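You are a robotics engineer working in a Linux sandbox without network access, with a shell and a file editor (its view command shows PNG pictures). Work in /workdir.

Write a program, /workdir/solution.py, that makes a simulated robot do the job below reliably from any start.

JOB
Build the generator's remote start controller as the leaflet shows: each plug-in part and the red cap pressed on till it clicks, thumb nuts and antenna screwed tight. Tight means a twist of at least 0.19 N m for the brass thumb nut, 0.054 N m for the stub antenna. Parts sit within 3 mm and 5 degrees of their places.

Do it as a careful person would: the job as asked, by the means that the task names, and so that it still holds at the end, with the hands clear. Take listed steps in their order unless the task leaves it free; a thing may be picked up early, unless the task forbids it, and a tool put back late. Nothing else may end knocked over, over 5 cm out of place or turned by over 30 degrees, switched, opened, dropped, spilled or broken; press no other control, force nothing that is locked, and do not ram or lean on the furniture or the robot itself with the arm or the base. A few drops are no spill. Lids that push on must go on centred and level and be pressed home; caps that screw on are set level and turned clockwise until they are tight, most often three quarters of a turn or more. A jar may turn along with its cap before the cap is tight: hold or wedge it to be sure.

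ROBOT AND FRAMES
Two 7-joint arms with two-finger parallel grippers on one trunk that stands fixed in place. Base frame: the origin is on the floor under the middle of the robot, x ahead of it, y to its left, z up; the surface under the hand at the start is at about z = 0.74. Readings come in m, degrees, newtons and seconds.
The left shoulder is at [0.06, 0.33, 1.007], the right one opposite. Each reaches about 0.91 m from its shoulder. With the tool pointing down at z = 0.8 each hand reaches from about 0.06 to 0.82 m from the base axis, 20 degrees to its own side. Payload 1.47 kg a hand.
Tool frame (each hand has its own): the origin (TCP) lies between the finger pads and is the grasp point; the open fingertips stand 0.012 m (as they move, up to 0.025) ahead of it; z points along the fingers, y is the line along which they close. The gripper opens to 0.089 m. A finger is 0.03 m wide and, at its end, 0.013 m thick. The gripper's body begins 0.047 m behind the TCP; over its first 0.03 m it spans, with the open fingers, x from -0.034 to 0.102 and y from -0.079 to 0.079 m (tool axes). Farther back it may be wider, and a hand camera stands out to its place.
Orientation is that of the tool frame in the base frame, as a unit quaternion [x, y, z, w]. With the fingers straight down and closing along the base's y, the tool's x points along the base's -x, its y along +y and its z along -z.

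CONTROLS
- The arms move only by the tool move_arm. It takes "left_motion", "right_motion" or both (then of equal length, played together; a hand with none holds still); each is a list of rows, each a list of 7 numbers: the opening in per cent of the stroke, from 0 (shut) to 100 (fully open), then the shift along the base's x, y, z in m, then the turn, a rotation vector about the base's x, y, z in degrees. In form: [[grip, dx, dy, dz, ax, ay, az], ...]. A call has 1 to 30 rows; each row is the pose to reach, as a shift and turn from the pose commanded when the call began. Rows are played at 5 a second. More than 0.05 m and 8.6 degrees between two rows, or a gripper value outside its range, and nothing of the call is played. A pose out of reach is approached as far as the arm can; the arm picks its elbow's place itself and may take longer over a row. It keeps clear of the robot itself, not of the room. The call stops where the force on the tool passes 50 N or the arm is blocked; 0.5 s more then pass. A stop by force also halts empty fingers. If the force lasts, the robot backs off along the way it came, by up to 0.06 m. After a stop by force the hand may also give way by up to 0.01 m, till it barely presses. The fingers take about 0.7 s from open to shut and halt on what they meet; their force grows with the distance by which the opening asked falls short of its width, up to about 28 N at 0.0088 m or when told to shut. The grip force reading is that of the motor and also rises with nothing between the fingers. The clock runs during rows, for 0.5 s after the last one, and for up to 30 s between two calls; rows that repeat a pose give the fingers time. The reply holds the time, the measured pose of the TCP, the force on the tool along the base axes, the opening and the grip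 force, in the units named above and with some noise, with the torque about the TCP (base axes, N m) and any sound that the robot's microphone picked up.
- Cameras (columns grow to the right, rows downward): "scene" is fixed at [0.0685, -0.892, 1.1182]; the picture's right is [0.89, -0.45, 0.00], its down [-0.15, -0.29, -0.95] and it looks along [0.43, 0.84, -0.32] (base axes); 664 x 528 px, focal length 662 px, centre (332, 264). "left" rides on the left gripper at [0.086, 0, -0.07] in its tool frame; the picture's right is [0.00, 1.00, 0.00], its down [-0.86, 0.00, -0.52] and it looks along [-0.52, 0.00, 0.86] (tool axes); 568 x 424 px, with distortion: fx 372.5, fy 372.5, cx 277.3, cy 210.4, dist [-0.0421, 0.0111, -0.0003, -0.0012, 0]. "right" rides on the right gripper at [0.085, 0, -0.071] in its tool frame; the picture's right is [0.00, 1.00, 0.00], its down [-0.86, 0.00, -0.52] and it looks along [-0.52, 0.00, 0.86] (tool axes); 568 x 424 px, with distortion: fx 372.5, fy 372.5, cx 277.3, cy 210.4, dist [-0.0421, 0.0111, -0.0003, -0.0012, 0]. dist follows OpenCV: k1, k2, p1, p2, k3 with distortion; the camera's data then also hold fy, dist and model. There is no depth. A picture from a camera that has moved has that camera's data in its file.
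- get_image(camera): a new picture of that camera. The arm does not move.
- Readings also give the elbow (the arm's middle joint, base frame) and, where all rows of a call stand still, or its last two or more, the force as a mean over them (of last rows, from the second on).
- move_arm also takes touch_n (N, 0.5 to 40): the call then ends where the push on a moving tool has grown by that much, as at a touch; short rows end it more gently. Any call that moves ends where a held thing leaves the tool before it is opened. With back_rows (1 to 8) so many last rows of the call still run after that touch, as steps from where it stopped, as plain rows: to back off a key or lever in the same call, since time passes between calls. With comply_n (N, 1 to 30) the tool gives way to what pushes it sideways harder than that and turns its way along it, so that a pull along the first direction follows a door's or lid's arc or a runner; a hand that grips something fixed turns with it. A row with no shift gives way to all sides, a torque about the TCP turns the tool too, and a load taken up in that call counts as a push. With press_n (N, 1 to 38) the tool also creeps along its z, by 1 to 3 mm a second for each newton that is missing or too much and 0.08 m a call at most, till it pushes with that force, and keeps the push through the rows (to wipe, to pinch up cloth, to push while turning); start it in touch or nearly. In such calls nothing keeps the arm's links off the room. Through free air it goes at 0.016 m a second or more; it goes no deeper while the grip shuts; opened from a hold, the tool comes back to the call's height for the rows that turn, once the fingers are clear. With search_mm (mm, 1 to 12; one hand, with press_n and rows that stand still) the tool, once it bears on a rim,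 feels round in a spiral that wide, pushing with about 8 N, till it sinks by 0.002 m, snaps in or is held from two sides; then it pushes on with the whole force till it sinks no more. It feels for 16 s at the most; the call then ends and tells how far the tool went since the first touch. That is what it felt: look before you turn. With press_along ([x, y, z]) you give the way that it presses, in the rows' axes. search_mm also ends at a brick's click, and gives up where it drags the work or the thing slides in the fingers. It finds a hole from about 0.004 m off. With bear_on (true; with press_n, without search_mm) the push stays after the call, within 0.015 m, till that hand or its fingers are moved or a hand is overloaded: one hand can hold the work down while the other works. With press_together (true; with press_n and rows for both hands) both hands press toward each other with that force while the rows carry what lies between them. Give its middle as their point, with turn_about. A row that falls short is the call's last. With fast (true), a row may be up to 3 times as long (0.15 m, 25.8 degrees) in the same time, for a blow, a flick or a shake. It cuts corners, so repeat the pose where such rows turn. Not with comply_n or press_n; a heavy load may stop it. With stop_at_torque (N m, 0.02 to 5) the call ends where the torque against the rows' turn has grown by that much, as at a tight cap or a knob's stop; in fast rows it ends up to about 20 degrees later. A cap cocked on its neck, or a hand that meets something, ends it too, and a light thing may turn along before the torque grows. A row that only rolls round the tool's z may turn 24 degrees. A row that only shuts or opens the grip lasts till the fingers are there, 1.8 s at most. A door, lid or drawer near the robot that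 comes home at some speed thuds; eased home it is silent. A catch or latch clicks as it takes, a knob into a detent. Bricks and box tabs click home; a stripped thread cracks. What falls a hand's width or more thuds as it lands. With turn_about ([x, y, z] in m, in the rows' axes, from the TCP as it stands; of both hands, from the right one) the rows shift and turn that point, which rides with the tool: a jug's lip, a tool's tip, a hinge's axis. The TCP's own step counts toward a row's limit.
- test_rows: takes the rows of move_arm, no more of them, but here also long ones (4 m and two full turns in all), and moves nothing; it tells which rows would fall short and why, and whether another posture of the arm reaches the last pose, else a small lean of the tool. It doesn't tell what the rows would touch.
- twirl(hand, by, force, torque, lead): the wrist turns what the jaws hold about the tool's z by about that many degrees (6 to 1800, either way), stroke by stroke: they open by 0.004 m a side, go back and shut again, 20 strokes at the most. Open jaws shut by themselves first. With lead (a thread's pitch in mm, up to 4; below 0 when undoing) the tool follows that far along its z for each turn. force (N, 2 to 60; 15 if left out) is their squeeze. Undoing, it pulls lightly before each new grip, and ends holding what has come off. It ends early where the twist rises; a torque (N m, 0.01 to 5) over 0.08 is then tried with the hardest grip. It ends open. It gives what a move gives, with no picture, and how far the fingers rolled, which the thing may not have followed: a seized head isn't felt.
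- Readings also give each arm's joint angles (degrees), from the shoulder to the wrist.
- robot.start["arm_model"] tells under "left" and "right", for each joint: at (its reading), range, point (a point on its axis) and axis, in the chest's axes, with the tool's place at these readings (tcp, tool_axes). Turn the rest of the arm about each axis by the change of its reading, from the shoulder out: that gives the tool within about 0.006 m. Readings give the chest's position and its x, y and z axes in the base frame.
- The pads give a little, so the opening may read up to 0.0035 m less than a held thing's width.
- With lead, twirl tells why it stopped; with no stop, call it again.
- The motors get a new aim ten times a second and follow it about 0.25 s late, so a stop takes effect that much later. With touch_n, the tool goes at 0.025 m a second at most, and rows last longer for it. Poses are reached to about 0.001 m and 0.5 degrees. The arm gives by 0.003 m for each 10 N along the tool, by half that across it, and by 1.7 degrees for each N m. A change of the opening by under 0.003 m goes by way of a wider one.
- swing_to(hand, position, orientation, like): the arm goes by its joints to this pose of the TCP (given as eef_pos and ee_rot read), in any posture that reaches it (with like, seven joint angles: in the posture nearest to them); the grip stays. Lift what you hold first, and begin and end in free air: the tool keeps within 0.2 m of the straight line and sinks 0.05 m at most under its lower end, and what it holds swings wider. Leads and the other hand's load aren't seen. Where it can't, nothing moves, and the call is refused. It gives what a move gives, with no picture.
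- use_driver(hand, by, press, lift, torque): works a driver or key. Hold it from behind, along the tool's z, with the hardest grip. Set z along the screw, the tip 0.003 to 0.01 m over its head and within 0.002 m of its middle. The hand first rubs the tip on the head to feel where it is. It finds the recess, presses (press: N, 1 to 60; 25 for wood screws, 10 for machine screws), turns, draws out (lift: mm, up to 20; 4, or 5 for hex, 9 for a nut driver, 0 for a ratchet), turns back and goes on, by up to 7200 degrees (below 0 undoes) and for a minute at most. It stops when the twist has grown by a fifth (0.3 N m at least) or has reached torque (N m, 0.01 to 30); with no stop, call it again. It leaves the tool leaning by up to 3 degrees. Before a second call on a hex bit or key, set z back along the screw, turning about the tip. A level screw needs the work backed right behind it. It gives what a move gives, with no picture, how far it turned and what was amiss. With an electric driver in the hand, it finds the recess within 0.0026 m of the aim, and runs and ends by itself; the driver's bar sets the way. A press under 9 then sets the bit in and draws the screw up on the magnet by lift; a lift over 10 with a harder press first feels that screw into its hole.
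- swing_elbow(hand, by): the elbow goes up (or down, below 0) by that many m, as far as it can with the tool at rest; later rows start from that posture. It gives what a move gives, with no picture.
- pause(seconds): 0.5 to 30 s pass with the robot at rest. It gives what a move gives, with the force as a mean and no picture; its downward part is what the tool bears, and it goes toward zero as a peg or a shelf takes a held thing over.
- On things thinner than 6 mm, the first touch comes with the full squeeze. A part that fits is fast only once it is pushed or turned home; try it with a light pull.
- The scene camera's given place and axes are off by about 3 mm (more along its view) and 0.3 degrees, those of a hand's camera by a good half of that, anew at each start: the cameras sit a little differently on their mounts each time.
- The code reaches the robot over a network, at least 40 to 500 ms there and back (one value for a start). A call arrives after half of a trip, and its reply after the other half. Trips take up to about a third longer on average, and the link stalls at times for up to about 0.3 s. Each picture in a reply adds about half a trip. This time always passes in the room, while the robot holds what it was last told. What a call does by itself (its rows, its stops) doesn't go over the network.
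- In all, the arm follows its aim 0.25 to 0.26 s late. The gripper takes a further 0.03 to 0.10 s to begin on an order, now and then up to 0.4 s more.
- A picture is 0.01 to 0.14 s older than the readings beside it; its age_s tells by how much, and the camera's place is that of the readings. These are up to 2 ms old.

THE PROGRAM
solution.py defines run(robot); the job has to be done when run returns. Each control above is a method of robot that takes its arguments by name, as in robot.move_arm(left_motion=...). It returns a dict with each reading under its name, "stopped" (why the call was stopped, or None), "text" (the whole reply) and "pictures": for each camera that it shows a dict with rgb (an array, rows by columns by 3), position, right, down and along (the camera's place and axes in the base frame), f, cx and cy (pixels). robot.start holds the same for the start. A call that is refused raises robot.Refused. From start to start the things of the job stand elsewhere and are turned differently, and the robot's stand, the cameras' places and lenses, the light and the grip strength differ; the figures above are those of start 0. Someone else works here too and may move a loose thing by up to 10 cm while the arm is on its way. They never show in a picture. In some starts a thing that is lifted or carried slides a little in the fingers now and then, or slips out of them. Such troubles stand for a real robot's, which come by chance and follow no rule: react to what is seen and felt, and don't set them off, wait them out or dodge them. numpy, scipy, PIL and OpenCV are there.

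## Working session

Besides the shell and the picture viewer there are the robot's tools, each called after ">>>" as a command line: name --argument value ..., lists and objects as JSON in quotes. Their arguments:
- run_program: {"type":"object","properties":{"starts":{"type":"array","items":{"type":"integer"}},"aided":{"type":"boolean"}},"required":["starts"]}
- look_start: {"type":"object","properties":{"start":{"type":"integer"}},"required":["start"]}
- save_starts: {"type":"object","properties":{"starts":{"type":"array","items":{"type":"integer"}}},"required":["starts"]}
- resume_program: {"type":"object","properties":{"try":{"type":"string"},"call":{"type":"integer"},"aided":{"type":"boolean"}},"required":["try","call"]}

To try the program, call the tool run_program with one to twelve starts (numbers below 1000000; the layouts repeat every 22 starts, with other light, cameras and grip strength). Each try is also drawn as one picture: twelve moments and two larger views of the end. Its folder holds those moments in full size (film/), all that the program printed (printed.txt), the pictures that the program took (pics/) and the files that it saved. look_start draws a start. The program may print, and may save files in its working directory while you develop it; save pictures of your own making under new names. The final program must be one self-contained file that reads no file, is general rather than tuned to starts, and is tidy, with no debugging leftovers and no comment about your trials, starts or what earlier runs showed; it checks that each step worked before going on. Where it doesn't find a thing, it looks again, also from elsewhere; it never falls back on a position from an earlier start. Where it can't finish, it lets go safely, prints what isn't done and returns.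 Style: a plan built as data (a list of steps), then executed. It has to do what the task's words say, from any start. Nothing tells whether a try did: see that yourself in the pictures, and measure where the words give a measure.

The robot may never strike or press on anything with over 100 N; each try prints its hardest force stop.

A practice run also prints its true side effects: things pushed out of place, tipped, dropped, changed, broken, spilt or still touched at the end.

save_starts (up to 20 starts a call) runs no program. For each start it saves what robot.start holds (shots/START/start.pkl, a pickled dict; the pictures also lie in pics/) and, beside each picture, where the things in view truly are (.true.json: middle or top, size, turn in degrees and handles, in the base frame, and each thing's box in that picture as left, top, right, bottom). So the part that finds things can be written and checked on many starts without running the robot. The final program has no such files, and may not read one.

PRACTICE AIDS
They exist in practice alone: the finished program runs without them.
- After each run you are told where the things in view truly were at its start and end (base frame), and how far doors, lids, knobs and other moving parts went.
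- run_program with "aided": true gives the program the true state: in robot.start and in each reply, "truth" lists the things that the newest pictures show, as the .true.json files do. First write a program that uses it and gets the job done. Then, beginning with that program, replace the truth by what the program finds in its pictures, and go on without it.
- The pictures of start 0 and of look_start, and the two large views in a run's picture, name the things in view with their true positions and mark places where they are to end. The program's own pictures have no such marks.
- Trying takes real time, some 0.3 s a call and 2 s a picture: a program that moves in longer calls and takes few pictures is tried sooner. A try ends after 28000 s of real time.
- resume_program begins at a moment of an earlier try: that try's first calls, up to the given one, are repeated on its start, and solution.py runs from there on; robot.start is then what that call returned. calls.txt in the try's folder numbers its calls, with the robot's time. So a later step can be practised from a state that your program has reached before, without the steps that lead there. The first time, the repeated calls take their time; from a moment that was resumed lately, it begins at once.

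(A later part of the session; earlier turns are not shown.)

```bash
cd /workdir; cat src/n_job.py
```

```text
# ---------------------------------------------------------------- the job

# The ways in which things go on: the method that puts one on its seat, and the method that makes sure of it there.
SET_ON, PLUG_IN, SCREW_ON = ('lower_on', 'check_place'), ('press_in', 'click_home'), ('thread_on', 'screw_tight')

# torque (N m): how tight it is screwed; pitch (mm); tips (mm): how far above the seat the fingertips turn it
Thread = collections.namedtuple('Thread', 'torque pitch tips')
NUT_THREAD, ANTENNA_THREAD = Thread(0.27, 1.0, 5), Thread(0.085, 0.7, 55)

# host and seat (mm): where the thing goes; entry (mm): how far above its seat it first meets the host;
# lean (degrees): how far the tool may lean on it
Step = collections.namedtuple('Step', 'way kind host seat entry lean thread', defaults=(0, None))

PLAN = [
    Step(SET_ON, BOARD, BASE, (0, 0, POST_TOP), 19),
    *[Step(SCREW_ON, NUT, BASE, (a * BOARD_STUD, 0, POST_TOP + BOARD_TOP), 17, thread=NUT_THREAD) for a in SIDES],
    *[Step(PLUG_IN, FUSES[colour], BOARD, (x, 0, SOCKET_TOP), 11.2, 55) for colour, x in FUSE_X.items()],
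    *[Step(PLUG_IN, BLOCKS[colour], BOARD, (x, FRONT_Y, SOCKET_TOP), 8, 15) for colour, x in BLOCK_X.items()],
    *[Step(PLUG_IN, MODULES[colour], BOARD, (x, FRONT_Y, SOCKET_TOP), 7.2, 15) for colour, x in MODULE_X.items()],
    *[Step(PLUG_IN, RELAY, BOARD, (x, RELAY_Y, SOCKET_TOP), 8, 15) for x in RELAY_X],
    Step(SET_ON, COVER, BASE, (0, 0, PLATE_TOP), 21, 35),
    *[Step(SCREW_ON, NUT, BASE, (a * EAR_STUD, 0, PLATE_TOP + EAR_TOP), 17, thread=NUT_THREAD) for a in SIDES],
    Step(PLUG_IN, CAP, COVER, (*CAP_STEM, 75), 10, 10),
    Step(SCREW_ON, ANTENNA, COVER, (*ANTENNA_STUD, 72.8), 11, thread=ANTENNA_THREAD),
]


class Job(Hands):
    """Carries out the steps of the plan."""
    TRIES = 8
    THREAD = 7 * MM  # how far above its seat a thread begins
    ROLL = 23  # degrees that the wrist rolls in one row
    HOME = 2.5 * MM  # how near its seat a thing counts as on it

    def seat(self, step):
        return self.the(step.host).T @ shift(*np.multiply(step.seat, MM))

    def goals(self, step):
        """The poses in which the thing may be let go."""
        return shift(z=self.THREAD * (step.kind is NUT) + 2 * MM * step.kind.large) @ self.seat(step) @ step.kind.symmetries

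    def choose(self, kind):
        """The loose thing of a kind that is the easiest to take; it is looked for if none is known."""
        for stops in (self.SWEEP, self.SECOND_SWEEP, None):
            things = [thing for thing in self.things if thing.kind is kind and not thing.fitted]
            if things:
                return min(things, key=lambda thing: tilt_of(thing.T) / 100 + distance(thing.T, self.the(BASE).T))
            if stops:
                self.search_everywhere(stops)
        raise Trouble(f'no {kind.name} was found')

    def in_the_way(self, step):
        """The loose parts that lie where a step needs room; those of its own kind last."""
        seat = self.seat(step)
        things = [thing for thing in self.neighbours(Thing(step.kind, seat), 0.02) if thing.centre[2] > seat[2, 3] - 0.03]
        return sorted(things, key=lambda thing: thing.kind is step.kind)

    def fetch(self, step):
        """Clears the seat and takes the thing, after laying it better if need be; returns the grip."""
        for _ in range(8):
            blockers = self.in_the_way(step)
            thing = blockers[0] if blockers else self.choose(step.kind)
            self.inspect(thing)
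            if thing.kind is step.kind and len(blockers) < 2:
                grip = self.plan_direct(thing, step)
                if grip:
                    self.take(thing, grip)
                    return grip
                if thing.kind.large:
                    raise Trouble(f'the {thing.name} is out of reach')
                self.set_aside(thing, self.goals(step), step.lean)
            elif blockers:
                self.set_aside(thing)
        raise Trouble(f'the {step.kind.name} could not be laid so as to be gripped')

    def plan_direct(self, thing, step):
        if any(self.lies_on(other, thing) for other in self.neighbours(thing, 3 * MM)) and not thing.kind.large:
            return None
        grip = direct_grip(self.arms, self.terrain(thing), thing, self.goals(step), step.lean)
        return grip if grip and grip.firmness > FIRM else None

    def aim(self, step, grip):
        """Brings the load just over its seat, measuring it on the way; returns the pose that it is to take."""
        arm = grip.arm
        goal = self.seat(step) @ pose((inv(self.seat(step)) @ grip.goal)[:3, :3])
        clear = 0.065 if step.kind is COVER else max(step.entry * MM + 0.012, 0.025)
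        self.bring(arm, goal, clear + 0.012)
        for _ in range(3):
            aimed = shift(z=clear) @ goal
            arm.move(aimed @ inv(arm.hold), speed=0.08, rest=1)
            self.measure_hold(arm)
            if distance(arm.load.T, aimed) < 2.5 * MM and angle_between(arm.load.T, aimed) < 4:
                break
        arm.settle(shift(z=step.entry * MM + 0.003) @ goal @ inv(arm.hold), speed=0.06, touch_n=8 if step.kind is COVER else None)
        return goal

    def height(self, arm, goal):
        """How far the load is above a pose."""
        self.check_load(arm)
        return arm.load.T[2, 3] - goal[2, 3]

    def start(self, step, grip, depth, force):
        """Lowers the load into or over what takes it, feeling about if need be, till it is within `depth` of its seat."""
        arm, arm.clicked = grip.arm, False
        for _ in range(3):
            goal = self.aim(step, grip)
            arm.move(shift(z=-0.003) @ goal @ inv(arm.hold), speed=0.015, touch_n=3.5)
            if self.height(arm, goal) > depth and not arm.clicked:
                arm.press(force, search_mm=4)
            if self.height(arm, goal) <= depth or arm.clicked:
                return SimpleNamespace(thing=arm.load, arm=arm, goal=goal, width=arm.gap)
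            self.withdraw(arm)
        raise Trouble(f'the {step.kind.name} did not find its seat')

    def find_rise(self, placed):
        """How far a part stands above its seat, seen from where the hand is or else from two sides."""
        thing = placed.thing
        rise = self.rise(thing, placed.goal, [placed.arm.picture()])
        if rise is None:
            rise = self.rise(thing, placed.goal, self.close_views(placed.arm, thing))
        if rise is None:
            raise Lost(thing)
        thing.T = shift(z=rise) @ placed.goal
        return rise

    def lower_on(self, step, grip):
        """Lowers the board or the cover over its studs."""
        placed = self.start(step, grip, self.HOME, 10)
        self.release(grip.arm, 3 * MM)
        return placed

    def check_place(self, step, placed):
        """Makes sure that the board or the cover lies in its place."""
        thing = placed.thing
        thing.T = placed.goal
        self.inspect(thing)
        if distance(thing.T, placed.goal) > self.HOME or angle_between(thing.T, placed.goal) > 2:
            raise Misplaced(f'the {thing.name} is not in its place')

    def press_in(self, step, grip):
        """Presses a part into its socket."""
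        arm, placed = grip.arm, self.start(step, grip, step.entry * MM - self.HOME, 10)
        for force in (15, 22):
            if not arm.clicked:
                arm.press(force)
        placed.home, placed.pushed = arm.clicked and abs(self.height(arm, placed.goal)) < self.HOME, False
        self.release(arm, 2 * MM)
        return placed

    def click_home(self, step, placed):
        """Makes sure that a part has clicked home; if not, pushes it with the shut fingers."""
        for _ in range(2):
            if placed.home or self.find_rise(placed) < self.HOME and (placed.arm.clicked or placed.pushed):
                placed.thing.T = placed.goal
                return
            self.push(placed.arm, placed.thing)
            placed.pushed = True
        raise Trouble(f'the {step.kind.name} did not click')

    def push(self, arm, thing):
        """Presses on the top of a part with the shut fingers."""
        top = apply(thing.T, thing.shape.high * Z)
        tools = np.array([pose(thing.T[:3, :3] @ tool_axes(heading(yaw), 0), top + fingertip(0) * Z) for yaw in range(0, 360, 90)])
        room = self.terrain(thing).room(apply(shift(z=-0.01) @ tools, fingers_shape(0).outside), 3, FINE)
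        tool = tools[np.argmax(arm.ease(self.terrain(), tools) + room / MM - angle_between(tools, arm.tool) / 360)]
        arm.set_opening(0)
        self.approach(arm, shift(z=0.035) @ tool, tool)
        arm.move(shift(z=-0.004) @ tool, speed=0.02, touch_n=4)
        for force in (20, 35):
            arm.press(force)
            if arm.clicked:
                break
        self.withdraw(arm)
        arm.set_opening(0.05)

    def thread_on(self, step, grip):
        """Sets a nut or the antenna on its stud; the antenna is given two turns to stand by itself."""
        arm, placed = grip.arm, self.start(step, grip, self.THREAD + self.HOME, 8)
        if step.kind is ANTENNA:
            arm.tighten(720, step.thread.torque, lead=step.thread.pitch)
        self.release(arm, 2.5 * MM)
        placed.thing.T = shift(z=self.THREAD) @ placed.goal
        return placed

    def screw_tight(self, step, placed):
        """Turns a nut or the antenna down its stud till it is tight, and makes sure that it is down."""
        arm, thing, rise = placed.arm, placed.thing, self.find_rise(placed)
        tool, span = self.longest_roll(placed, step.thread.tips * MM)
        arm.set_opening(placed.width + 5 * MM)
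        self.approach(arm, shift(z=self.HOVER) @ tool, tool)
        try:
            arm.settle(shift(z=thing.shape.high[2] + rise + 0.004 - step.thread.tips * MM) @ tool)
            arm.move(tool, speed=0.025, touch_n=5)
            if distance(arm.tool, tool) > self.HOME:
                raise Trouble(f'the fingers met something on their way down to the {thing.name}')
            tight = self.run_down(placed, step.thread, tool, span, 360 * rise / MM / step.thread.pitch)
        finally:
            arm.set_opening(placed.width + 5 * MM)
            self.withdraw(arm)
        if not tight or (self.rise(thing, placed.goal, [arm.picture()]) or 0) > self.HOME:
            raise Trouble(f'the {thing.name} did not get tight')
        thing.T = placed.goal

    def longest_roll(self, placed, tips):
        """The longest clockwise roll around a part that the open fingers have room for: the tool's first pose, and the degrees."""
        arm, terrain, width = placed.arm, self.terrain(placed.thing), round(placed.width / MM)
        first = pose(tool_axes(Y, 0), placed.goal[:3, 3] + (fingertip(placed.width) + tips) * Z)
        yaws = np.arange(160, -161, -2) - arm.kinematics.inverse(first[None])[0][0, 6]
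        tools = nudge(first, np.radians(yaws)[:, None] * np.r_[0, 0, 0, Z])
        free = terrain.room(apply(tools, finger_sweep(width, 2)), 3, FINE) > 0.9 * MM
        free &= terrain.room(apply(tools, palm_outline(width)), 1, (3,)) > 2.9 * MM
        spans = np.array([2 * np.argmin(np.r_[free[k:k + 70], False]) - 2 for k in range(len(free))])
        best = np.argmax(spans - angle_between(tools, arm.tool) / 60)
        if spans[best] < 14:
            raise Trouble(f'there is no room to turn the {placed.thing.name}')
        span = min(spans[best], self.ROLL * round(spans[best] / self.ROLL))
        return nudge(tools[best], math.radians(span - spans[best]) / 2 * np.r_[0, 0, 0, Z]), span

    def run_down(self, placed, thread, tool, span, expected):
        """Turns a part in strokes of `span` degrees from the tool's pose; tells whether it got tight."""
        arm = placed.arm
        if span > 100:
            return any(self.twist(placed, thread, tool, 1500, lead=thread.pitch) for _ in range(4))
        rolls = np.linspace(0, -math.radians(span), 1 + math.ceil(span / self.ROLL))
        angles = np.r_[rolls, rolls[-1], rolls[::-1]]
        openings = placed.width + np.where(np.arange(len(angles)) <= len(rolls), -4 * MM, 4.5 * MM)
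        repeats, due = 30 // len(angles), True
        for turned in np.arange(0, expected + 1200, span * repeats):
            if due and self.twist(placed, thread, tool, min(span, 46) - 4):
                return True
            arm.opening = openings[-1]
            arm.move(tool)
            arm.play(np.tile(angles[:, None] * np.r_[0, 0, 0, Z], (repeats, 1)), np.tile(openings, repeats), stop_at_torque=0.1)
            due = arm.stopped or turned > expected + 360
        return False

    def twist(self, placed, thread, tool, degrees, **options):
        """Turns a part from the tool's pose, which is centred on it meanwhile; tells whether it is too tight to turn at all."""
        arm = placed.arm
        for _ in range(4):
            arm.set_opening(placed.width + 4.5 * MM)
            arm.move(tool)
            rolled, closing = arm.tighten(int(degrees), thread.torque, **options), arm.tool[:3, 1]
            tool[:3, 3] += closing * (closing @ (arm.tool[:3, 3] - tool[:3, 3]))
            if not 6 < rolled < math.inf:
                return rolled <= 6
        return False

    def recover(self, trouble):
        """Gets the hands empty and clear after some trouble, and looks for what has gone missing."""
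        if isinstance(trouble, Lost):
            self.things.remove(trouble.thing)
            self.given_up.append(trouble.thing)
        for arm in self.arms:
            if arm.tool[2, 3] < self.table + 0.2:
                self.withdraw(arm)
            if arm.load:
                self.check_load(arm)
                self.put_down(arm, arm.source)
        if isinstance(trouble, Lost):
            self.search_around(np.r_[trouble.thing.centre[:2], self.table])

    def finish(self):
        """Leaves the hands empty and clear."""
        try:
            self.recover(None)
            for arm in self.arms:
                self.park(arm)
        except Trouble as trouble:
            print(f'The arms are not parked: {trouble}')

    def carry_out(self, step):
        """Does one step, and tries again after any trouble."""
        put, secure = (getattr(self, name) for name in step.way)
        trouble = placed = None
        for _ in range(self.TRIES):
            try:
                if trouble:
                    self.recover(trouble)
                placed = placed or put(step, self.fetch(step))
                secure(step, placed)
                placed.thing.fitted = True
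                return
            except Trouble as next_trouble:
                trouble, placed = next_trouble, None if isinstance(next_trouble, Misplaced) else placed
                print(f'{step.kind.name}: {trouble}')
        raise trouble


def run(robot):
    job, left = Job(robot), list(PLAN)
    try:
        job.survey()
        while left:
            job.carry_out(left[0])
            left.pop(0)
    except Trouble as trouble:
        print(f'Stopped: {trouble}. Not done: ' + ', '.join(step.kind.name for step in left))
    job.finish()
```

```bash
cd /workdir; cat src/m_hands.py src/l_eyes.py
```

```text
# ---------------------------------------------------------------- taking things and putting them down

class Hands(Eyes):
    """Picks things up and puts them down."""
    HOVER = 45 * MM

    def free_spots(self, thing):
        """For each arm, level places with room around them, each with its worth; the last is for both arms."""
        terrain, cover = self.terrain(thing), self.the(COVER)
        points = GRID[::5, ::5].reshape(-1, 3) + self.table * Z
        points = [points[self.on_table(points, 0.075)]]
        if self.the(TRAY):
            points.append(apply(self.the(TRAY).T, MM * np.array([(x, y, TRAY_TOP) for x in (-70, 0, 70) for y in (-39, 39)])))
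        if cover and cover.fitted:
            points.append(apply(cover.T, MM * np.array([(x, y, COVER_TOP) for x in (-10, 10) for y in (-50, 50)])))
        points, ring = np.vstack(points), np.array([heading(a) for a in range(0, 360, 30)])
        rises = [terrain.height(points[:, None] + radius * ring, 22).max(1) - points[:, 2] for radius in (0.012, 0.035, 0.06, 0.085)]
        room = -0.3 * sum(rise > 3 * MM for rise in rises) - 0.5 * (rises[1] > 0.5 * MM)
        room[rises[0] > 0.5 * MM] = -np.inf
        outs = {arm: points[:, :2] - arm.kinematics.shoulder[:2] for arm in self.arms}
        reaches = {arm: np.linalg.norm(out, axis=1) for arm, out in outs.items()}
        shared = np.argmax(0.02 * room - np.maximum(*reaches.values()))
        spots = {}
        for arm, out in outs.items():
            worth = room - 5 * np.maximum(np.abs(reaches[arm] - 0.45) - 0.05, 0) - 0.5 * np.abs(np.arctan2(out[:, 1], out[:, 0]))
            spots[arm] = []
            while len(spots[arm]) < 3 and np.isfinite(worth.max()):
                spots[arm].append((points[worth.argmax()], worth.max()))
                worth[np.linalg.norm(points - points[worth.argmax()], axis=1) < 0.07] = -np.inf
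            spots[arm].append((points[shared], room[shared] - 0.3))
        return spots

    def plan_staging(self, thing, goals, most_lean):
        def safety(grip):
            return min(grip.firmness, 1) + min(grip.slack / (3 * MM), 1) if grip else 0

        plan = functools.partial(staging_grip, self.arms, self.terrain(thing), thing, self.free_spots(thing), goals, most_lean)
        grip = plan()
        for gap in (4, 8, 13) if tilt_of(thing.T) > 135 else ():
            if safety(grip) < 1.75:
                grip = max(grip, plan(gap=gap * MM), key=safety)
        if not grip or grip.firmness < FIRM or grip.slack < 2 * MM:
            grip = max(grip, plan(rough=True), key=safety)
        return grip

    def lies_on(self, other, thing):
        points = apply(thing.T, thing.shape.outside[::2])
        return other.centre[2] > thing.centre[2] + 3 * MM and np.mean(Terrain(0.0, [other]).height(points) > points[:, 2]) > 0.08

    def set_aside(self, thing, goals=(), most_lean=0, depth=2):
        """Lays a part that has been measured on a free spot, or else the part that is in its way."""
        covered = [other for other in self.neighbours(thing, 3 * MM) if self.lies_on(other, thing)]
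        grip = None if covered and depth else self.plan_staging(thing, goals, most_lean)
        if grip:
            thing.moves += 1
            self.take(thing, grip)
            self.put_down(grip.arm, grip.goal)
            return
        in_the_way = covered or self.neighbours(thing, 0.025)
        if not (in_the_way and depth):
            raise Trouble(f'the {thing.name} cannot be gripped where it lies')
        self.inspect(in_the_way[0])
        self.set_aside(in_the_way[0], depth=depth - 1)

    def take(self, thing, grip):
        """Closes the fingers on a thing and lifts it."""
        arm, tool = grip.arm, grip.start @ grip.pose
        out = unit(Z - tool[2, 1] * tool[:3, 1])
        rise = apply(thing.T, thing.shape.corners)[:, 2].max() - apply(tool, finger_sweep(round(grip.width / MM), 2))[:, 2].min()
        near = shift(*min(rise + 4 * MM, 20 * MM) * out) @ tool
        if abs(arm.opening - grip.width - 2 * grip.slack) > MM:
            arm.set_opening(grip.width + 2 * grip.slack)
        self.approach(arm, shift(z=max(0.025, rise - 0.012)) @ near, tool)
        if not self.still_there(thing, arm.picture()):
            raise Lost(thing)
        arm.settle(near, touch_n=6 if rise > 0.03 else None)
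        arm.move(tool, speed=0.025, touch_n=5)
        if distance(arm.tool, tool) > 2.5 * MM:
            raise Trouble(f'the fingers met something on their way down to the {thing.name}')
        arm.set_opening(0)
        if not -6 * MM < arm.gap - grip.width < 3 * MM or arm.gap < 3 * MM:
            arm.set_opening(grip.width + 2 * grip.slack)
            raise Trouble(f'the fingers did not close on the {thing.name} as they should')
        arm.load, arm.hold, arm.source = thing, inv(grip.pose), grip.start
        arm.hold[:3, 3] += (inv(arm.tool) @ tool)[:3, 3] * (1, 0, 1)
        arm.move_by(self.HOVER * Z, touch_n=15)
        self.check_load(arm)
        if arm.stopped:
            self.release(arm, grip.slack)
            raise Trouble(f'the {thing.name} did not come free')

    def check_load(self, arm):
        """Makes sure that the fingers still hold their load."""
        thing = arm.load
        thing.T = arm.tool @ arm.hold
        if arm.gap < 3 * MM:
            arm.load = None
            raise Lost(thing)

    def bring(self, arm, goal, above):
        """Carries the load to some height above a pose."""
        self.approach(arm, shift(z=above) @ goal @ inv(arm.hold), goal @ inv(arm.hold))
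        self.check_load(arm)

    def put_down(self, arm, goal):
        """Lowers the load till it bears, and lets go."""
        self.bring(arm, goal, 0.035)
        self.measure_hold(arm)
        arm.move(shift(z=-0.005) @ goal @ inv(arm.hold), speed=0.02, touch_n=2)
        self.check_load(arm)
        self.release(arm, 3 * MM)

    def release(self, arm, slack):
        """Lets go of the load and lifts the fingers off it."""
        thing = arm.load
        thing.T, arm.load = arm.tool @ arm.hold, None
        arm.set_opening(arm.gap + 2 * slack)
        self.withdraw(arm)

    def withdraw(self, arm):
        arm.move_by(self.HOVER * Z, speed=0.1)

    def measure_hold(self, arm):
        """Looks where the load sits between the fingers."""
        view, thing = arm.picture(), arm.load
        self.check_load(arm)
        upward = thing.T[:3, :3] @ arm.source[2, :3]
        fit = locate_held(thing.shape, thing.T, Evidence(view, self.lying(), in_hand=True), arm.tool[:3, 1], upward)
        arm.hold, thing.T = inv(arm.tool) @ fit.T, fit.T

# ---------------------------------------------------------------- finding things

class Misplaced(Trouble):
    """A thing has to be taken up again."""


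class Lost(Misplaced):
    """A thing is not where it was taken to be."""

    def __init__(self, thing):
        super().__init__(f'the {thing.name} is not where it was')
        self.thing = thing


class Eyes(Station):
    """Finds the things on the table and keeps track of them."""
    # points to look at (ahead of the base's middle, and to the arm's side), distances, elevations, and azimuths toward the other side
    SWEEP = [((-0.04, 0.2), 0.34, 62, 0), ((0.19, 0.2), 0.34, 60, 0), ((0.19, 0.42), 0.34, 60, 0), ((-0.04, 0.42), 0.34, 62, 0),
             ((0.0, 0.36), 0.34, 58, 90), ((0.2, 0.3), 0.33, 55, 70), ((0.16, 0.0), 0.28, 60, 60)]
    SECOND_SWEEP = [((-0.08, 0.1), 0.27, 70, 60), ((-0.05, 0.3), 0.27, 70, -50), ((-0.03, 0.52), 0.3, 65, -50), ((0.25, 0.5), 0.3, 60, -30),
                    ((0.3, 0.3), 0.3, 55, 10), ((0.13, 0.28), 0.27, 75, -40), ((0.28, 0.12), 0.28, 55, 30), ((0.08, 0.08), 0.26, 75, 0)]
    AROUND_BASE = [((0, 0), 0.26, 50, 0), ((0, 0), 0.25, 48, 90), ((0, 0), 0.26, 65, 165), ((0, 0), 0.27, 62, -50)]

    def the(self, kind):
        return next((thing for thing in self.things if thing.kind is kind), None)

    def missing(self):
        """The kinds of the things that have yet to be found."""
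        known = collections.Counter(thing.kind for thing in self.things)
        return [kind for kind in (BOARD, COVER, *PARTS) for _ in range(kind.count - known[kind])]

    def nearest_arm(self, point):
        return self.left if point[1] > 0 else self.right

    def on_table(self, points, inset=0.0):
        """Whether points lie over the part of the table that is in front of the leaflet or beside it."""
        x, y, _ = np.moveaxis(apply(inv(self.the(BASE).T), points), -1, 0)
        inside = (np.abs(x) < 0.6 - inset) & (y > inset - 0.155) & (y < 0.5 - inset)
        if self.the(LEAFLET):
            x, y, _ = np.moveaxis(apply(inv(self.the(LEAFLET).T), points), -1, 0)
            inside &= (y < -inset) | (np.abs(x) > 0.21 + inset)
        return inside

    def sweep(self, arm, stops):
        base = self.the(BASE).centre
        views = [self.look_at(arm, base + (ahead, aside * arm.side, 0), reach, elevation, -azimuth * arm.side)
                 for (ahead, aside), reach, elevation, azimuth in stops]
        return [view for view in views if view]

    def find_base(self):
        views = [arm.first_view for arm in self.arms]
        for arm, x, y in ((self.right, 0.47, -0.03), (self.left, 0.47, 0.15), (self.right, 0.47, -0.2), (self.left, 0.6, 0.0)):
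            views += filter(None, [self.look_at(arm, np.array([x, y, self.table]), 0.42, 68, 0)])
            for camera in (self.left.camera, self.right.camera):
                learn_colours(camera, [view for view in views if view.camera is camera])
            T, support = locate_large(BASE, [Evidence(view) for view in views], self.table, GRID[..., 0] > 0)
            if support > 0.33:
                self.things.append(Thing(BASE, T))
                return views
        raise Trouble('the base was not found')

    def find_large(self, kinds, views):
        evidence = [Evidence(view, self.lying()) for view in views]
        for kind in kinds:
            free = self.on_table(GRID) & (self.terrain().height(GRID, 5) < self.table + 2 * MM)
            T, support = locate_large(kind, evidence, self.table, free)
            if support > 0.25:
                self.things.append(Thing(kind, T))

    def find_missing(self, views, searched):
        """Looks in the pictures for the things that have yet to be found."""
        self.find_large([kind for kind in self.missing() if kind.large], views)
        for dark in (False, True):
            wanted = [kind for kind in self.missing() if not kind.large and (kind.key == 'black') == dark]
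            if wanted:
                self.things += find_parts(wanted, views, self.table, self.lying(), searched & self.on_table(GRID))

    def survey(self):
        """Finds the base, corrects the cameras by it, and finds everything else."""
        views = self.find_base()
        base = self.the(BASE)
        for arm in (self.right, self.left):
            wide, close = self.sweep(arm, self.SWEEP), self.sweep(arm, self.AROUND_BASE)
            base.T = calibrate(base.shape, base.T, close)
            balance_colours(arm.camera, base, close)
            views += wide
            base.views += close
            learn_colours(arm.camera, [view for view in views + close if view.camera is arm.camera])
        self.find_large((BOARD, COVER, LEAFLET, TRAY, PEG_BOARD), views)
        self.find_missing(views + base.views, True)
        if self.missing():
            self.search_everywhere(self.SECOND_SWEEP)

    def search_everywhere(self, stops):
        self.find_missing([view for arm in sorted(self.arms, key=lambda arm: -arm.tool[0, 3]) for view in self.sweep(arm, stops)], True)

    def search_around(self, point):
        """Looks for what is missing within a hand's length of a point."""
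        arm, count = self.nearest_arm(point), len(self.missing())
        views = []
        for stops in ((0, -70), (50, -130)):
            views += filter(None, [self.look_at(arm, point, 0.31, 68, azimuth * arm.side) for azimuth in stops])
            self.find_missing(views, np.linalg.norm(GRID[..., :2] - point[:2], axis=2) < 0.16)
            if len(self.missing()) < count:
                return

    def around(self, thing):
        """What may hide a thing."""
        hull = hull_near(thing.centre, self.lying(thing), thing.shape.radius + 0.04)
        held = [(solid, arm.tool @ arm.hold) for arm in self.arms if arm.load not in (None, thing) for solid in arm.load.shape.opaque]
        return Hull(hull.placed + held)

    def support(self, thing, views):
        found, total = edge_support(thing.shape, thing.T, views, self.around(thing))
        return found / (total + 10)

    def refit_level(self, thing, views):
        thing.T = fit_edges(thing.shape, thing.T, views, (8, 6, 4, 3, 2, 2), self.around(thing), LEVEL)

    def close_views(self, arm, thing):
        """Pictures of a thing from close by, from the two sides on which it shows best."""
        reach = 0.175 + 0.7 * thing.shape.radius
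        points = apply(thing.T, thing.shape.skin.points[::1 + len(thing.shape.skin.points) // 60])
        blocking = Hull([(solid, other.T) for other in self.lying(thing) for solid in other.shape.bulk
                         if np.linalg.norm(other.centre - thing.centre) < other.shape.radius + 0.05])
        outward = math.degrees(math.atan2(*(thing.centre - arm.kinematics.shoulder)[1::-1]))
        stops = list(itertools.product((52, 68), outward + np.arange(-120, 121, 30)))
        poses = np.array([arm.looking(thing.centre, reach, *stop) for stop in stops])
        postures, reached = arm.kinematics.inverse(poses)
        costs = np.array([3 * blocking.hides(points, (T @ arm.mount)[:3, 3], -MM).mean() + elevation / 100 + abs(azimuth - outward) / 600
                          for T, (elevation, azimuth) in zip(poses, stops)])
        costs[~reached | (arm.room(self.terrain(), postures) < self.SWING_ROOM)] = np.inf
        views = []
        while len(views) < 2 and np.isfinite(costs.min()):
            best = costs.argmin()
            views += filter(None, [self.look_from(arm, poses[[best]])])
            costs += [max(0, 80 - abs(azimuth - stops[best][1])) / 60 for _, azimuth in stops]
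            costs[best] = np.inf
        return views or list(filter(None, [self.look_at(arm, thing.centre, reach + 0.06, 45, outward)]))

    def neighbours(self, thing, reach):
        """The loose parts that come within a distance of a thing, the nearest first."""
        points = apply(thing.T, thing.shape.outside[::4])
        gaps = {other: np.linalg.norm(apply(other.T, other.shape.outside[::4])[:, None, :2] - points[:, :2], axis=2).min()
                for other in self.lying(thing) if not (other.fitted or other.kind.large) and distance(other.T, thing.T) < 0.3}
        return sorted([other for other in gaps if gaps[other] < reach], key=gaps.get)

    def refit_part(self, thing, views):
        """Measures a part afresh, and makes sure of what it is; tells whether the pictures show it."""
        evidence = [Evidence(view, self.lying(thing)) for view in views]
        under = firm_ground(self.table, self.lying())
        alike = {other.kind: other for other in self.things if other.kind.key == thing.kind.key and not (other.sure or other.kind.large)}
        fits = {kind: locate_part(kind, apply(thing.T, thing.kind.key_point), evidence, under, self.around(thing))
                for kind in [thing.kind] + [kind for kind in alike if not (kind is thing.kind or thing.sure)]}
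        kind = max(fits, key=lambda kind: fits[kind].merit * fits[kind].support)
        if not plausible(fits[kind]):
            return False
        if kind is not thing.kind:
            alike[kind].become(thing.kind)
            thing.become(kind)
        thing.T, thing.sure = fits[kind].T, fits[kind].support > 0.45
        return True

    def inspect(self, thing):
        """Measures a thing from close by, along with the parts next to it."""
        views = thing.views = self.close_views(self.nearest_arm(thing.centre), thing)
        if thing.kind.large:
            self.refit_level(thing, views)
            if self.support(thing, views) < 0.3:
                raise Lost(thing)
            return
        for other in self.neighbours(thing, 0.025):
            if not other.sure and all(view.shows(other.centre[None], None, 30)[0] for view in views):
                self.refit_part(other, views)
        if not self.refit_part(thing, views):
            raise Lost(thing)

    def still_there(self, thing, view):
        """Whether a picture shows a thing where it was measured, as far as it can show it."""
        if any(other.kind is thing.kind and distance(other.T, thing.T) < 3 * MM for other in self.given_up):
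            return True
        if thing.kind.large:
            return self.support(thing, [view]) > 0.25
        fit = assess(thing.shape, thing.T, [Evidence(view, self.lying(thing))])
        return fit.area < 120 or plausible(fit, 0.15)

    def rise(self, thing, seat, views):
        """How far some pictures show a part above its seat, or None if they do not show it there."""
        evidence, rises = [Evidence(view, self.lying(thing)) for view in views], np.arange(-1, 18, 0.5) * MM
        poses = np.array([shift(z=rise) @ seat for rise in rises])
        best = full_merit(evidence, thing.shape, poses, 2).argmax()
        return rises[best] if plausible(assess(thing.shape, poses[best], evidence)) else None
```

```bash
cd /workdir; cat src/j_grips.py src/k_station.py
```

```text
# ---------------------------------------------------------------- ways to hold things

PAD_HALF, PAD_LENGTH = 15 * MM, 36 * MM
STEEPEST = 63
FIRM = 0.45
FINE = (1, 2, 3, 5)


def tool_axes(closing, lean):
    """The tool's orientation with the fingers closing along a level line, leaning about it from straight down."""
    return rot(closing, lean) @ np.array([np.cross(closing, -Z), closing, -Z]).T


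def square_ways(thing, most_lean=180):
    """Pairs of the thing's pose and a tool orientation in that frame at which the pads lie flat on it."""
    kind, T = thing.kind, thing.T
    if not kind.round:
        leans = [lean for lean in range(-180, 180, 5) if abs(lean) <= most_lean]
        return [(T, tool_axes(heading(yaw), lean)) for yaw in range(0, 360, 90) for lean in leans]
    T = T @ turn(Z, math.degrees(math.atan2(T[2, 1], T[2, 0])))
    leans = [lean for lean in range(-180, 180, 10) if abs(lean) <= most_lean]
    return [(twin, tool_axes(side * Y, lean)) for twin in T @ kind.symmetries[:12] for side in SIDES for lean in leans]


def rough_ways(thing):
    """The same for pinching it from any side, just to get it out of where it lies."""
    return [(thing.T, thing.T[:3, :3].T @ tool_axes(heading(yaw), lean)) for yaw in range(0, 360, 10) for lean in range(-45, 46, 15)]


@functools.cache
def finger_sweep(width_mm, slack_mm):
    """Points on the fingers as they close from `slack_mm` beside a thing onto it; the first eight are their tips' corners."""
    inner, outer = width_mm / 2 + 0.5, width_mm / 2 + slack_mm + 12.5
    points = [(x, y, 0) for x in (-15, 15) for y in (inner, outer)]
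    points += [(x, y, 0) for x in np.linspace(-10, 10, 5) for y in (inner, (inner + outer) / 2, outer)]
    points += [(x, y, -z) for x in (-15, 15) for y in (inner, outer) for z in (4, 8, 13, 19, 26, 33)]
    points += [(x, y, -z) for x in (-15, 15) for y in np.linspace(inner, outer, 4)[1:3] for z in (0, 8, 19)]
    return np.array([(x, side * y, z) for x, y, z in points for side in SIDES]) * MM + fingertip(width_mm * MM) * Z


def hold_on(points, tips):
    """How well a pad covers the points that it presses on, for each place of its tip."""
    x, _, z = np.moveaxis(points[::1 + len(points) // 50] - tips[:, None], 2, 0)
    inside = np.minimum(PAD_HALF - np.abs(x), np.minimum(-z, z + PAD_LENGTH))
    return np.minimum(inside.max(1) / (8 * MM), 1) + np.minimum(np.mean(inside > 0, 1), 0.7)


def grips_on(kind, ways, terrain):
    """Grips that reach down on a thing as far as the terrain lets them, or less far."""
    asides = np.array([0] if kind.large else [-9, -4.5, 0, 4.5, 9] if kind.round else range(-18, 19, 3)) * MM
    backs = np.array([0, 1.5, 3, 5, 7, 9, 11, 14, 18]) * MM
    rows = []
    for way, (T, R) in enumerate(ways):
        up, local = T[2, :3] @ R, kind.handle_points @ R
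        low, high = local[:, 1].min(), local[:, 1].max()
        width = round((high - low) / MM)
        if -up[2] < math.cos(math.radians(STEEPEST)) or abs(up[1]) > 0.7 or width > 75:
            continue
        sides = [local[np.abs(local[:, 1] - y) < MM] for y in (low, high)]
        middle = (sides[0].mean(0) + sides[1].mean(0)) / 2
        down, ahead = unit(-up * (1, 0, 1)), fingertip(width * MM) * Z
        tips = [middle[0], (low + high) / 2, middle[2]] + asides[:, None] * np.cross(Y, down)
        fingers = (finger_sweep(width, 1.5) + (tips - ahead)[:, None]) @ R.T
        placed = apply(T, fingers)
        drops = np.minimum((placed[..., 2] - terrain.height(placed, 1)).min(1) - 0.8 * MM,
                           (fingers[..., 2].min(1) - kind.floor) / max(T[2, 2], 0.01))
        tips = (tips[:, None] + (drops[:, None] - backs)[..., None] * down).reshape(-1, 3)
        holds = np.minimum(*(hold_on(side, tips) for side in sides))
        skew = np.linalg.norm((sides[0].mean(0) - sides[1].mean(0))[::2]) / (high - low)
        firmness = holds - skew - np.abs(tips[:, 0] - middle[0]) / (60 * MM)
        rows += [(T, pose(R, R @ (tips[k] - ahead)), width, firmness[k], way) for k in np.flatnonzero(holds > 0.3)]
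    if not rows:
        return None
    return SimpleNamespace(**dict(zip(('starts', 'poses', 'widths', 'firmness', 'ways'), map(np.array, zip(*rows)))))


def rate_tools(arm, terrain, tools, widths, ways, slack_mm, tilt_cost):
    """How good each pose of the tool is, by tilt, room and reach (minus infinity: not possible)."""
    merit = -tilt_cost * (1 - tilt_of(tools) / 180) * 2
    room = np.where(tilt_of(tools) > 180 - STEEPEST, 5 * MM, 0)
    for stage, width in itertools.product(range(3), np.unique(widths)):
        chosen = np.flatnonzero((widths == width) & (room > 0.9 * MM))
        if len(chosen) and stage < 2:
            points = finger_sweep(width, slack_mm)[:None if stage else 8]
            room[chosen] = terrain.room(apply(tools[chosen], points), 3, FINE)
        elif len(chosen):
            room[chosen] = np.minimum(room[chosen], terrain.room(apply(tools[chosen], palm_outline(width)), 1, (3, 8)) * 0.63)
    merit = np.where(room > 0.9 * MM, merit + np.sqrt(np.maximum(room, 0) / (5 * MM)), -np.inf)
    chosen = np.flatnonzero(np.isfinite(merit))
    if arm and len(chosen):
        _, first, way = np.unique(ways[chosen], return_index=True, return_inverse=True)
        merit[chosen] += arm.ease(terrain, tools[chosen[first]])[way]
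    return merit


def rate_taking(arm, terrain, grips, chosen):
    """The merits of the chosen grips where the thing lies, firmness included."""
    tools = grips.starts[chosen] @ grips.poses[chosen]
    return grips.firmness[chosen] + rate_tools(arm, terrain, tools, grips.widths[chosen], grips.ways[chosen], 1.5, 0.5)


def rate_at(arm, terrain, grips, chosen, places, tilt_cost):
    """The merits of the chosen grips with the thing at each of some places (grips x places)."""
    g, p = (index.ravel() for index in np.meshgrid(chosen, np.arange(len(places)), indexing='ij'))
    ways = grips.ways[g] * len(places) + p
    return rate_tools(arm, terrain, places[p] @ grips.poses[g], grips.widths[g], ways, 2, tilt_cost).reshape(len(chosen), len(places))


def best_of(grips, chosen, merits, count):
    """The places in `chosen` of the best grips, two of each way at the most."""
    order, taken = np.argsort(-merits)[:np.isfinite(merits).sum()], collections.Counter()
    kept = []
    for k in order:
        taken[grips.ways[chosen[k]]] += 1
        if taken[grips.ways[chosen[k]]] <= 2 and len(kept) < count:
            kept.append(k)
    return np.array(kept, int)


def planned_grip(arm, terrain, grips, k, goal, merit):
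    """A grip to carry out, with the fingers as far open as the room beside the thing allows."""
    tool, width = grips.starts[k] @ grips.poses[k], grips.widths[k]
    rooms = {slack: terrain.room(apply(tool, finger_sweep(width, slack)), 20, FINE) for slack in (6, 4.5, 3, 2.2, 1.5)}
    slack = max(rooms, key=lambda slack: min(slack * MM, 1.3 * rooms[slack]))
    return SimpleNamespace(arm=arm, start=grips.starts[k], pose=grips.poses[k], width=width * MM, slack=slack * MM,
                           goal=goal, merit=merit, firmness=grips.firmness[k])


def direct_grip(arms, terrain, thing, goals, most_lean):
    """The best grip for taking a thing from where it lies to one of the goals, or None."""
    grips, options = grips_on(thing.kind, square_ways(thing, most_lean), terrain), []
    for arm in arms if grips else ():
        taking = rate_taking(arm, terrain, grips, slice(None))
        if thing.kind is ANTENNA:
            taking[np.linalg.norm(grips.poses[:, :2, 3], axis=1) > MM] = -np.inf
        chosen = np.argsort(-taking)[:min(np.isfinite(taking).sum(), 6000 // len(goals))]
        if len(chosen):
            merits = taking[chosen, None] + rate_at(arm, terrain, grips, chosen, goals, 1.5)
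            k, goal = np.unravel_index(merits.argmax(), merits.shape)
            if np.isfinite(merits.max()):
                options.append(planned_grip(arm, terrain, grips, chosen[k], goals[goal], merits.max()))
    return max(options, key=lambda grip: grip.merit, default=None)


def laid_down(kind, T):
    """A thing in T's orientation, lying on the plane z = 0 with its middle over the origin."""
    T = pose(T[:3, :3])
    return shift(*-apply(T, kind.shape.middle)[:2], -apply(T, kind.shape.corners)[:, 2].min()) @ T


@functools.cache
def bare_floor():
    return Terrain(0.0, [])


@functools.cache
def stages_of(kind):
    """The ways to leave a kind of part lying, each with the grips that take it from there."""
    stages = []
    for rest in kind.rests:
        T, upright = laid_down(kind, rest), tilt_of(rest) < 1
        if kind.footing(-Z) > 3 * MM if upright else 70 < tilt_of(rest) < 110:
            grips = grips_on(kind, square_ways(Thing(kind, T), 0 if upright else 60), bare_floor())
            tools = SimpleNamespace(poses=grips.starts @ grips.poses, widths=grips.widths, ways=grips.ways)
            stages.append(SimpleNamespace(T=T, upright=upright, grips=grips, tools=tools,
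                                          taking=rate_taking(None, bare_floor(), grips, slice(None))))
    return stages


def ways_on(arms, terrain, stage, goals, most_lean):
    """How to go on from a stage: (arm, grips, their worth) for taking the part to a goal, or for standing it up."""
    grips, options = stage.grips, []
    leans, usable = 180 - tilt_of(grips.poses), np.isfinite(stage.taking) & (grips.firmness > FIRM)
    for arm in arms:
        chosen = np.flatnonzero(usable & (leans < most_lean + 1))
        if len(goals) and len(chosen):
            chosen = chosen[best_of(grips, chosen, stage.taking[chosen], 24) if len(goals) > 2 else slice(None)]
            options.append((arm, chosen, grips.firmness[chosen] + rate_at(arm, terrain, grips, chosen, goals, 1.5).max(1) + 1))
        if not stage.upright:
            chosen = np.flatnonzero(usable)
            options.append((arm, chosen, grips.firmness[chosen] - 0.02 * np.abs(leans[chosen] - 40) - 1.5))
    best = [best_of(grips, chosen, worth + stage.taking[chosen] - grips.firmness[chosen], 10) for _, chosen, worth in options]
    return [(arm, chosen[k], worth[k]) for (arm, chosen, worth), k in zip(options, best) if len(k)]


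def staging_grip(arms, terrain, thing, spots, goals, most_lean, rough=False, gap=0.0):
    """The best grip for laying a part on one of the free spots so that it is better to take from there, or None.

    A rough grip lays it down as it lay; with a gap it is let go that far above the spot."""
    kind, options = thing.kind, []
    grips = grips_on(kind, rough_ways(thing) if rough else square_ways(thing), terrain)
    if not grips:
        return None
    takings = {arm: rate_taking(arm, terrain, grips, slice(None)) for arm in arms}
    yaws = np.array([turn(Z, yaw) for yaw in range(0, 360, 20)])
    for stage in [SimpleNamespace(T=laid_down(kind, thing.T), upright=False)] if rough else stages_of(kind):
        onward = [] if rough else ways_on(arms, terrain, stage, goals, most_lean)

        @functools.cache
        def prospects(spot):
            worths = [np.full(len(yaws), 3.0 if stage.upright else -2.0)]
            for next_arm, chosen, worth in onward:
                worths.append((worth[:, None] + rate_at(next_arm, terrain, stage.tools, chosen, shift(*spot) @ yaws, 0.5)).max(0))
            return np.max(worths, 0)

        for (arm, taking), twin in itertools.product(takings.items(), kind.symmetries[:1 if rough else None:12 if kind.round else 1]):
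            usable, laid = np.flatnonzero(np.isfinite(taking)), shift(z=gap) @ stage.T @ twin
            first = usable[best_of(grips, usable, taking[usable] + rate_at(None, bare_floor(), grips, usable, laid[None], 0.5)[:, 0], 10)]
            for spot, worth in spots[arm] if len(first) else ():
                places = shift(*spot) @ yaws @ laid
                merits = taking[first, None] + rate_at(arm, terrain, grips, first, places, 0.5)
                if np.isfinite(merits.max()):
                    merits += prospects(tuple(spot)) + worth - thing.moves * (not stage.upright)
                    k, place = np.unravel_index(merits.argmax(), merits.shape)
                    options.append(planned_grip(arm, terrain, grips, first[k], places[place], merits.max()))
    return max(options, key=lambda grip: grip.merit, default=None)

# ---------------------------------------------------------------- getting about

class Station:
    """The robot's two arms and what it knows of the table."""
    RISES = (0, 0.03, 0.06, 0.1, 0.15, 0.21)
    SWING_ROOM = 13 * MM

    def __init__(self, robot):
        self.arms = self.left, self.right = [Arm(robot, name) for name in ('left', 'right')]
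        self.table = 0.74
        self.things, self.given_up = [], []
        self.mapped = None, None

    def lying(self, *without):
        """The things that no hand holds."""
        return [thing for thing in self.things if thing not in without and all(thing is not arm.load for arm in self.arms)]

    def terrain(self, *without):
        things = self.lying(*without)
        state = [self.table] + [(thing.name, thing.T.tobytes()) for thing in things]
        if state != self.mapped[0]:
            self.mapped = state, Terrain(self.table, things)
        return self.mapped[1]

    def ladder(self, arm, T, joints):
        """The poses straight above one that the arm reaches: each with its rise and posture."""
        poses = np.array([shift(z=rise) @ T for rise in self.RISES])
        postures, reached = arm.kinematics.inverse(poses, joints, rounds=15)
        return [rung for rung, ok in zip(zip(self.RISES, poses, postures), reached) if ok] or [(0, T, joints)]

    def route(self, arm, target, joints):
        """The lowest two poses, over the tool and over the target, between which the arm swings clear."""
        pairs = itertools.product(self.ladder(arm, arm.tool, arm.joints), self.ladder(arm, target, joints))
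        for start, end in sorted(pairs, key=lambda pair: pair[0][0] + pair[1][0]):
            count = 4 + int(np.abs(end[2] - start[2]).max() / 3)
            if arm.room(self.terrain(), np.linspace(start[2], end[2], count)).min() >= self.SWING_ROOM:
                return start, end
        return None

    def approach(self, arm, target, last):
        """Brings the tool to a pose in a posture from which it can go on to the `last` pose."""
        joints = arm.kinematics.inverse(last[None])[0]
        self.travel(arm, target, arm.kinematics.inverse(target[None], joints, rounds=15)[0][0])

    def travel(self, arm, target, joints):
        """Brings the tool to a pose in free air, over whatever is in the way."""
        self.park(self.right if arm is self.left else self.left)
        route = self.route(arm, target, joints)
        if not route:
            self.park(arm)
        self.swing(arm, target, route or self.route(arm, target, joints))

    def swing(self, arm, target, route):
        if not route:
            raise Trouble('there is no clear way')
        (rise, above, _), (drop, over, posture) = route
        if rise:
            arm.move(above)
        try:
            arm.swing(over, posture)
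        except Refusal:
            self.creep(arm, posture)
        if drop and not arm.stopped:
            arm.move(target)
        if arm.stopped or distance(arm.tool, target) > 5 * MM:
            raise Trouble(f'the {arm.name} arm did not get where it was sent')

    def creep(self, arm, posture):
        """Follows the way of a swing with plain moves."""
        count = 2 + int(np.abs(posture - arm.joints).max() / 25)
        for T in arm.kinematics.forward(np.linspace(arm.joints, posture, count)[1:])[0]:
            arm.move(T)
            if arm.stopped:
                return

    def park(self, arm):
        """Takes an arm up and to its own side."""
        rest = pose(rot(Z, -20 * arm.side) @ rot(Y, 180), (0.3, 0.45 * arm.side, self.table + 0.3))
        if distance(arm.tool, rest) > 0.02:
            self.swing(arm, rest, self.route(arm, rest, arm.kinematics.inverse(rest[None])[0][0]))

    def look_from(self, arm, poses):
        """A picture from the first of the tool's poses that is clear and within reach."""
        poses = np.array(poses)
        postures, reached = arm.kinematics.inverse(poses)
        usable = np.flatnonzero(reached & (arm.room(self.terrain(), postures) >= self.SWING_ROOM))
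        if not len(usable):
            return None
        self.travel(arm, poses[usable[0]], postures[usable[0]])
        arm.play(np.zeros((1, 6)))
        return arm.picture()

    def look_at(self, arm, point, reach, elevation, azimuth):
        """A picture of a point, from as near the given direction as can be."""
        changes = itertools.product((0, -10, 10, -20, 20), (0, -15, 15, -30, 30, -50, 50), (0, 0.04, 0.08))
        changes = sorted(changes, key=lambda c: abs(c[0]) + abs(c[1]) / 2 + 300 * c[2])
        return self.look_from(arm, [arm.looking(point, reach + far, min(elevation + up, 85), azimuth + aside) for up, aside, far in changes])
```

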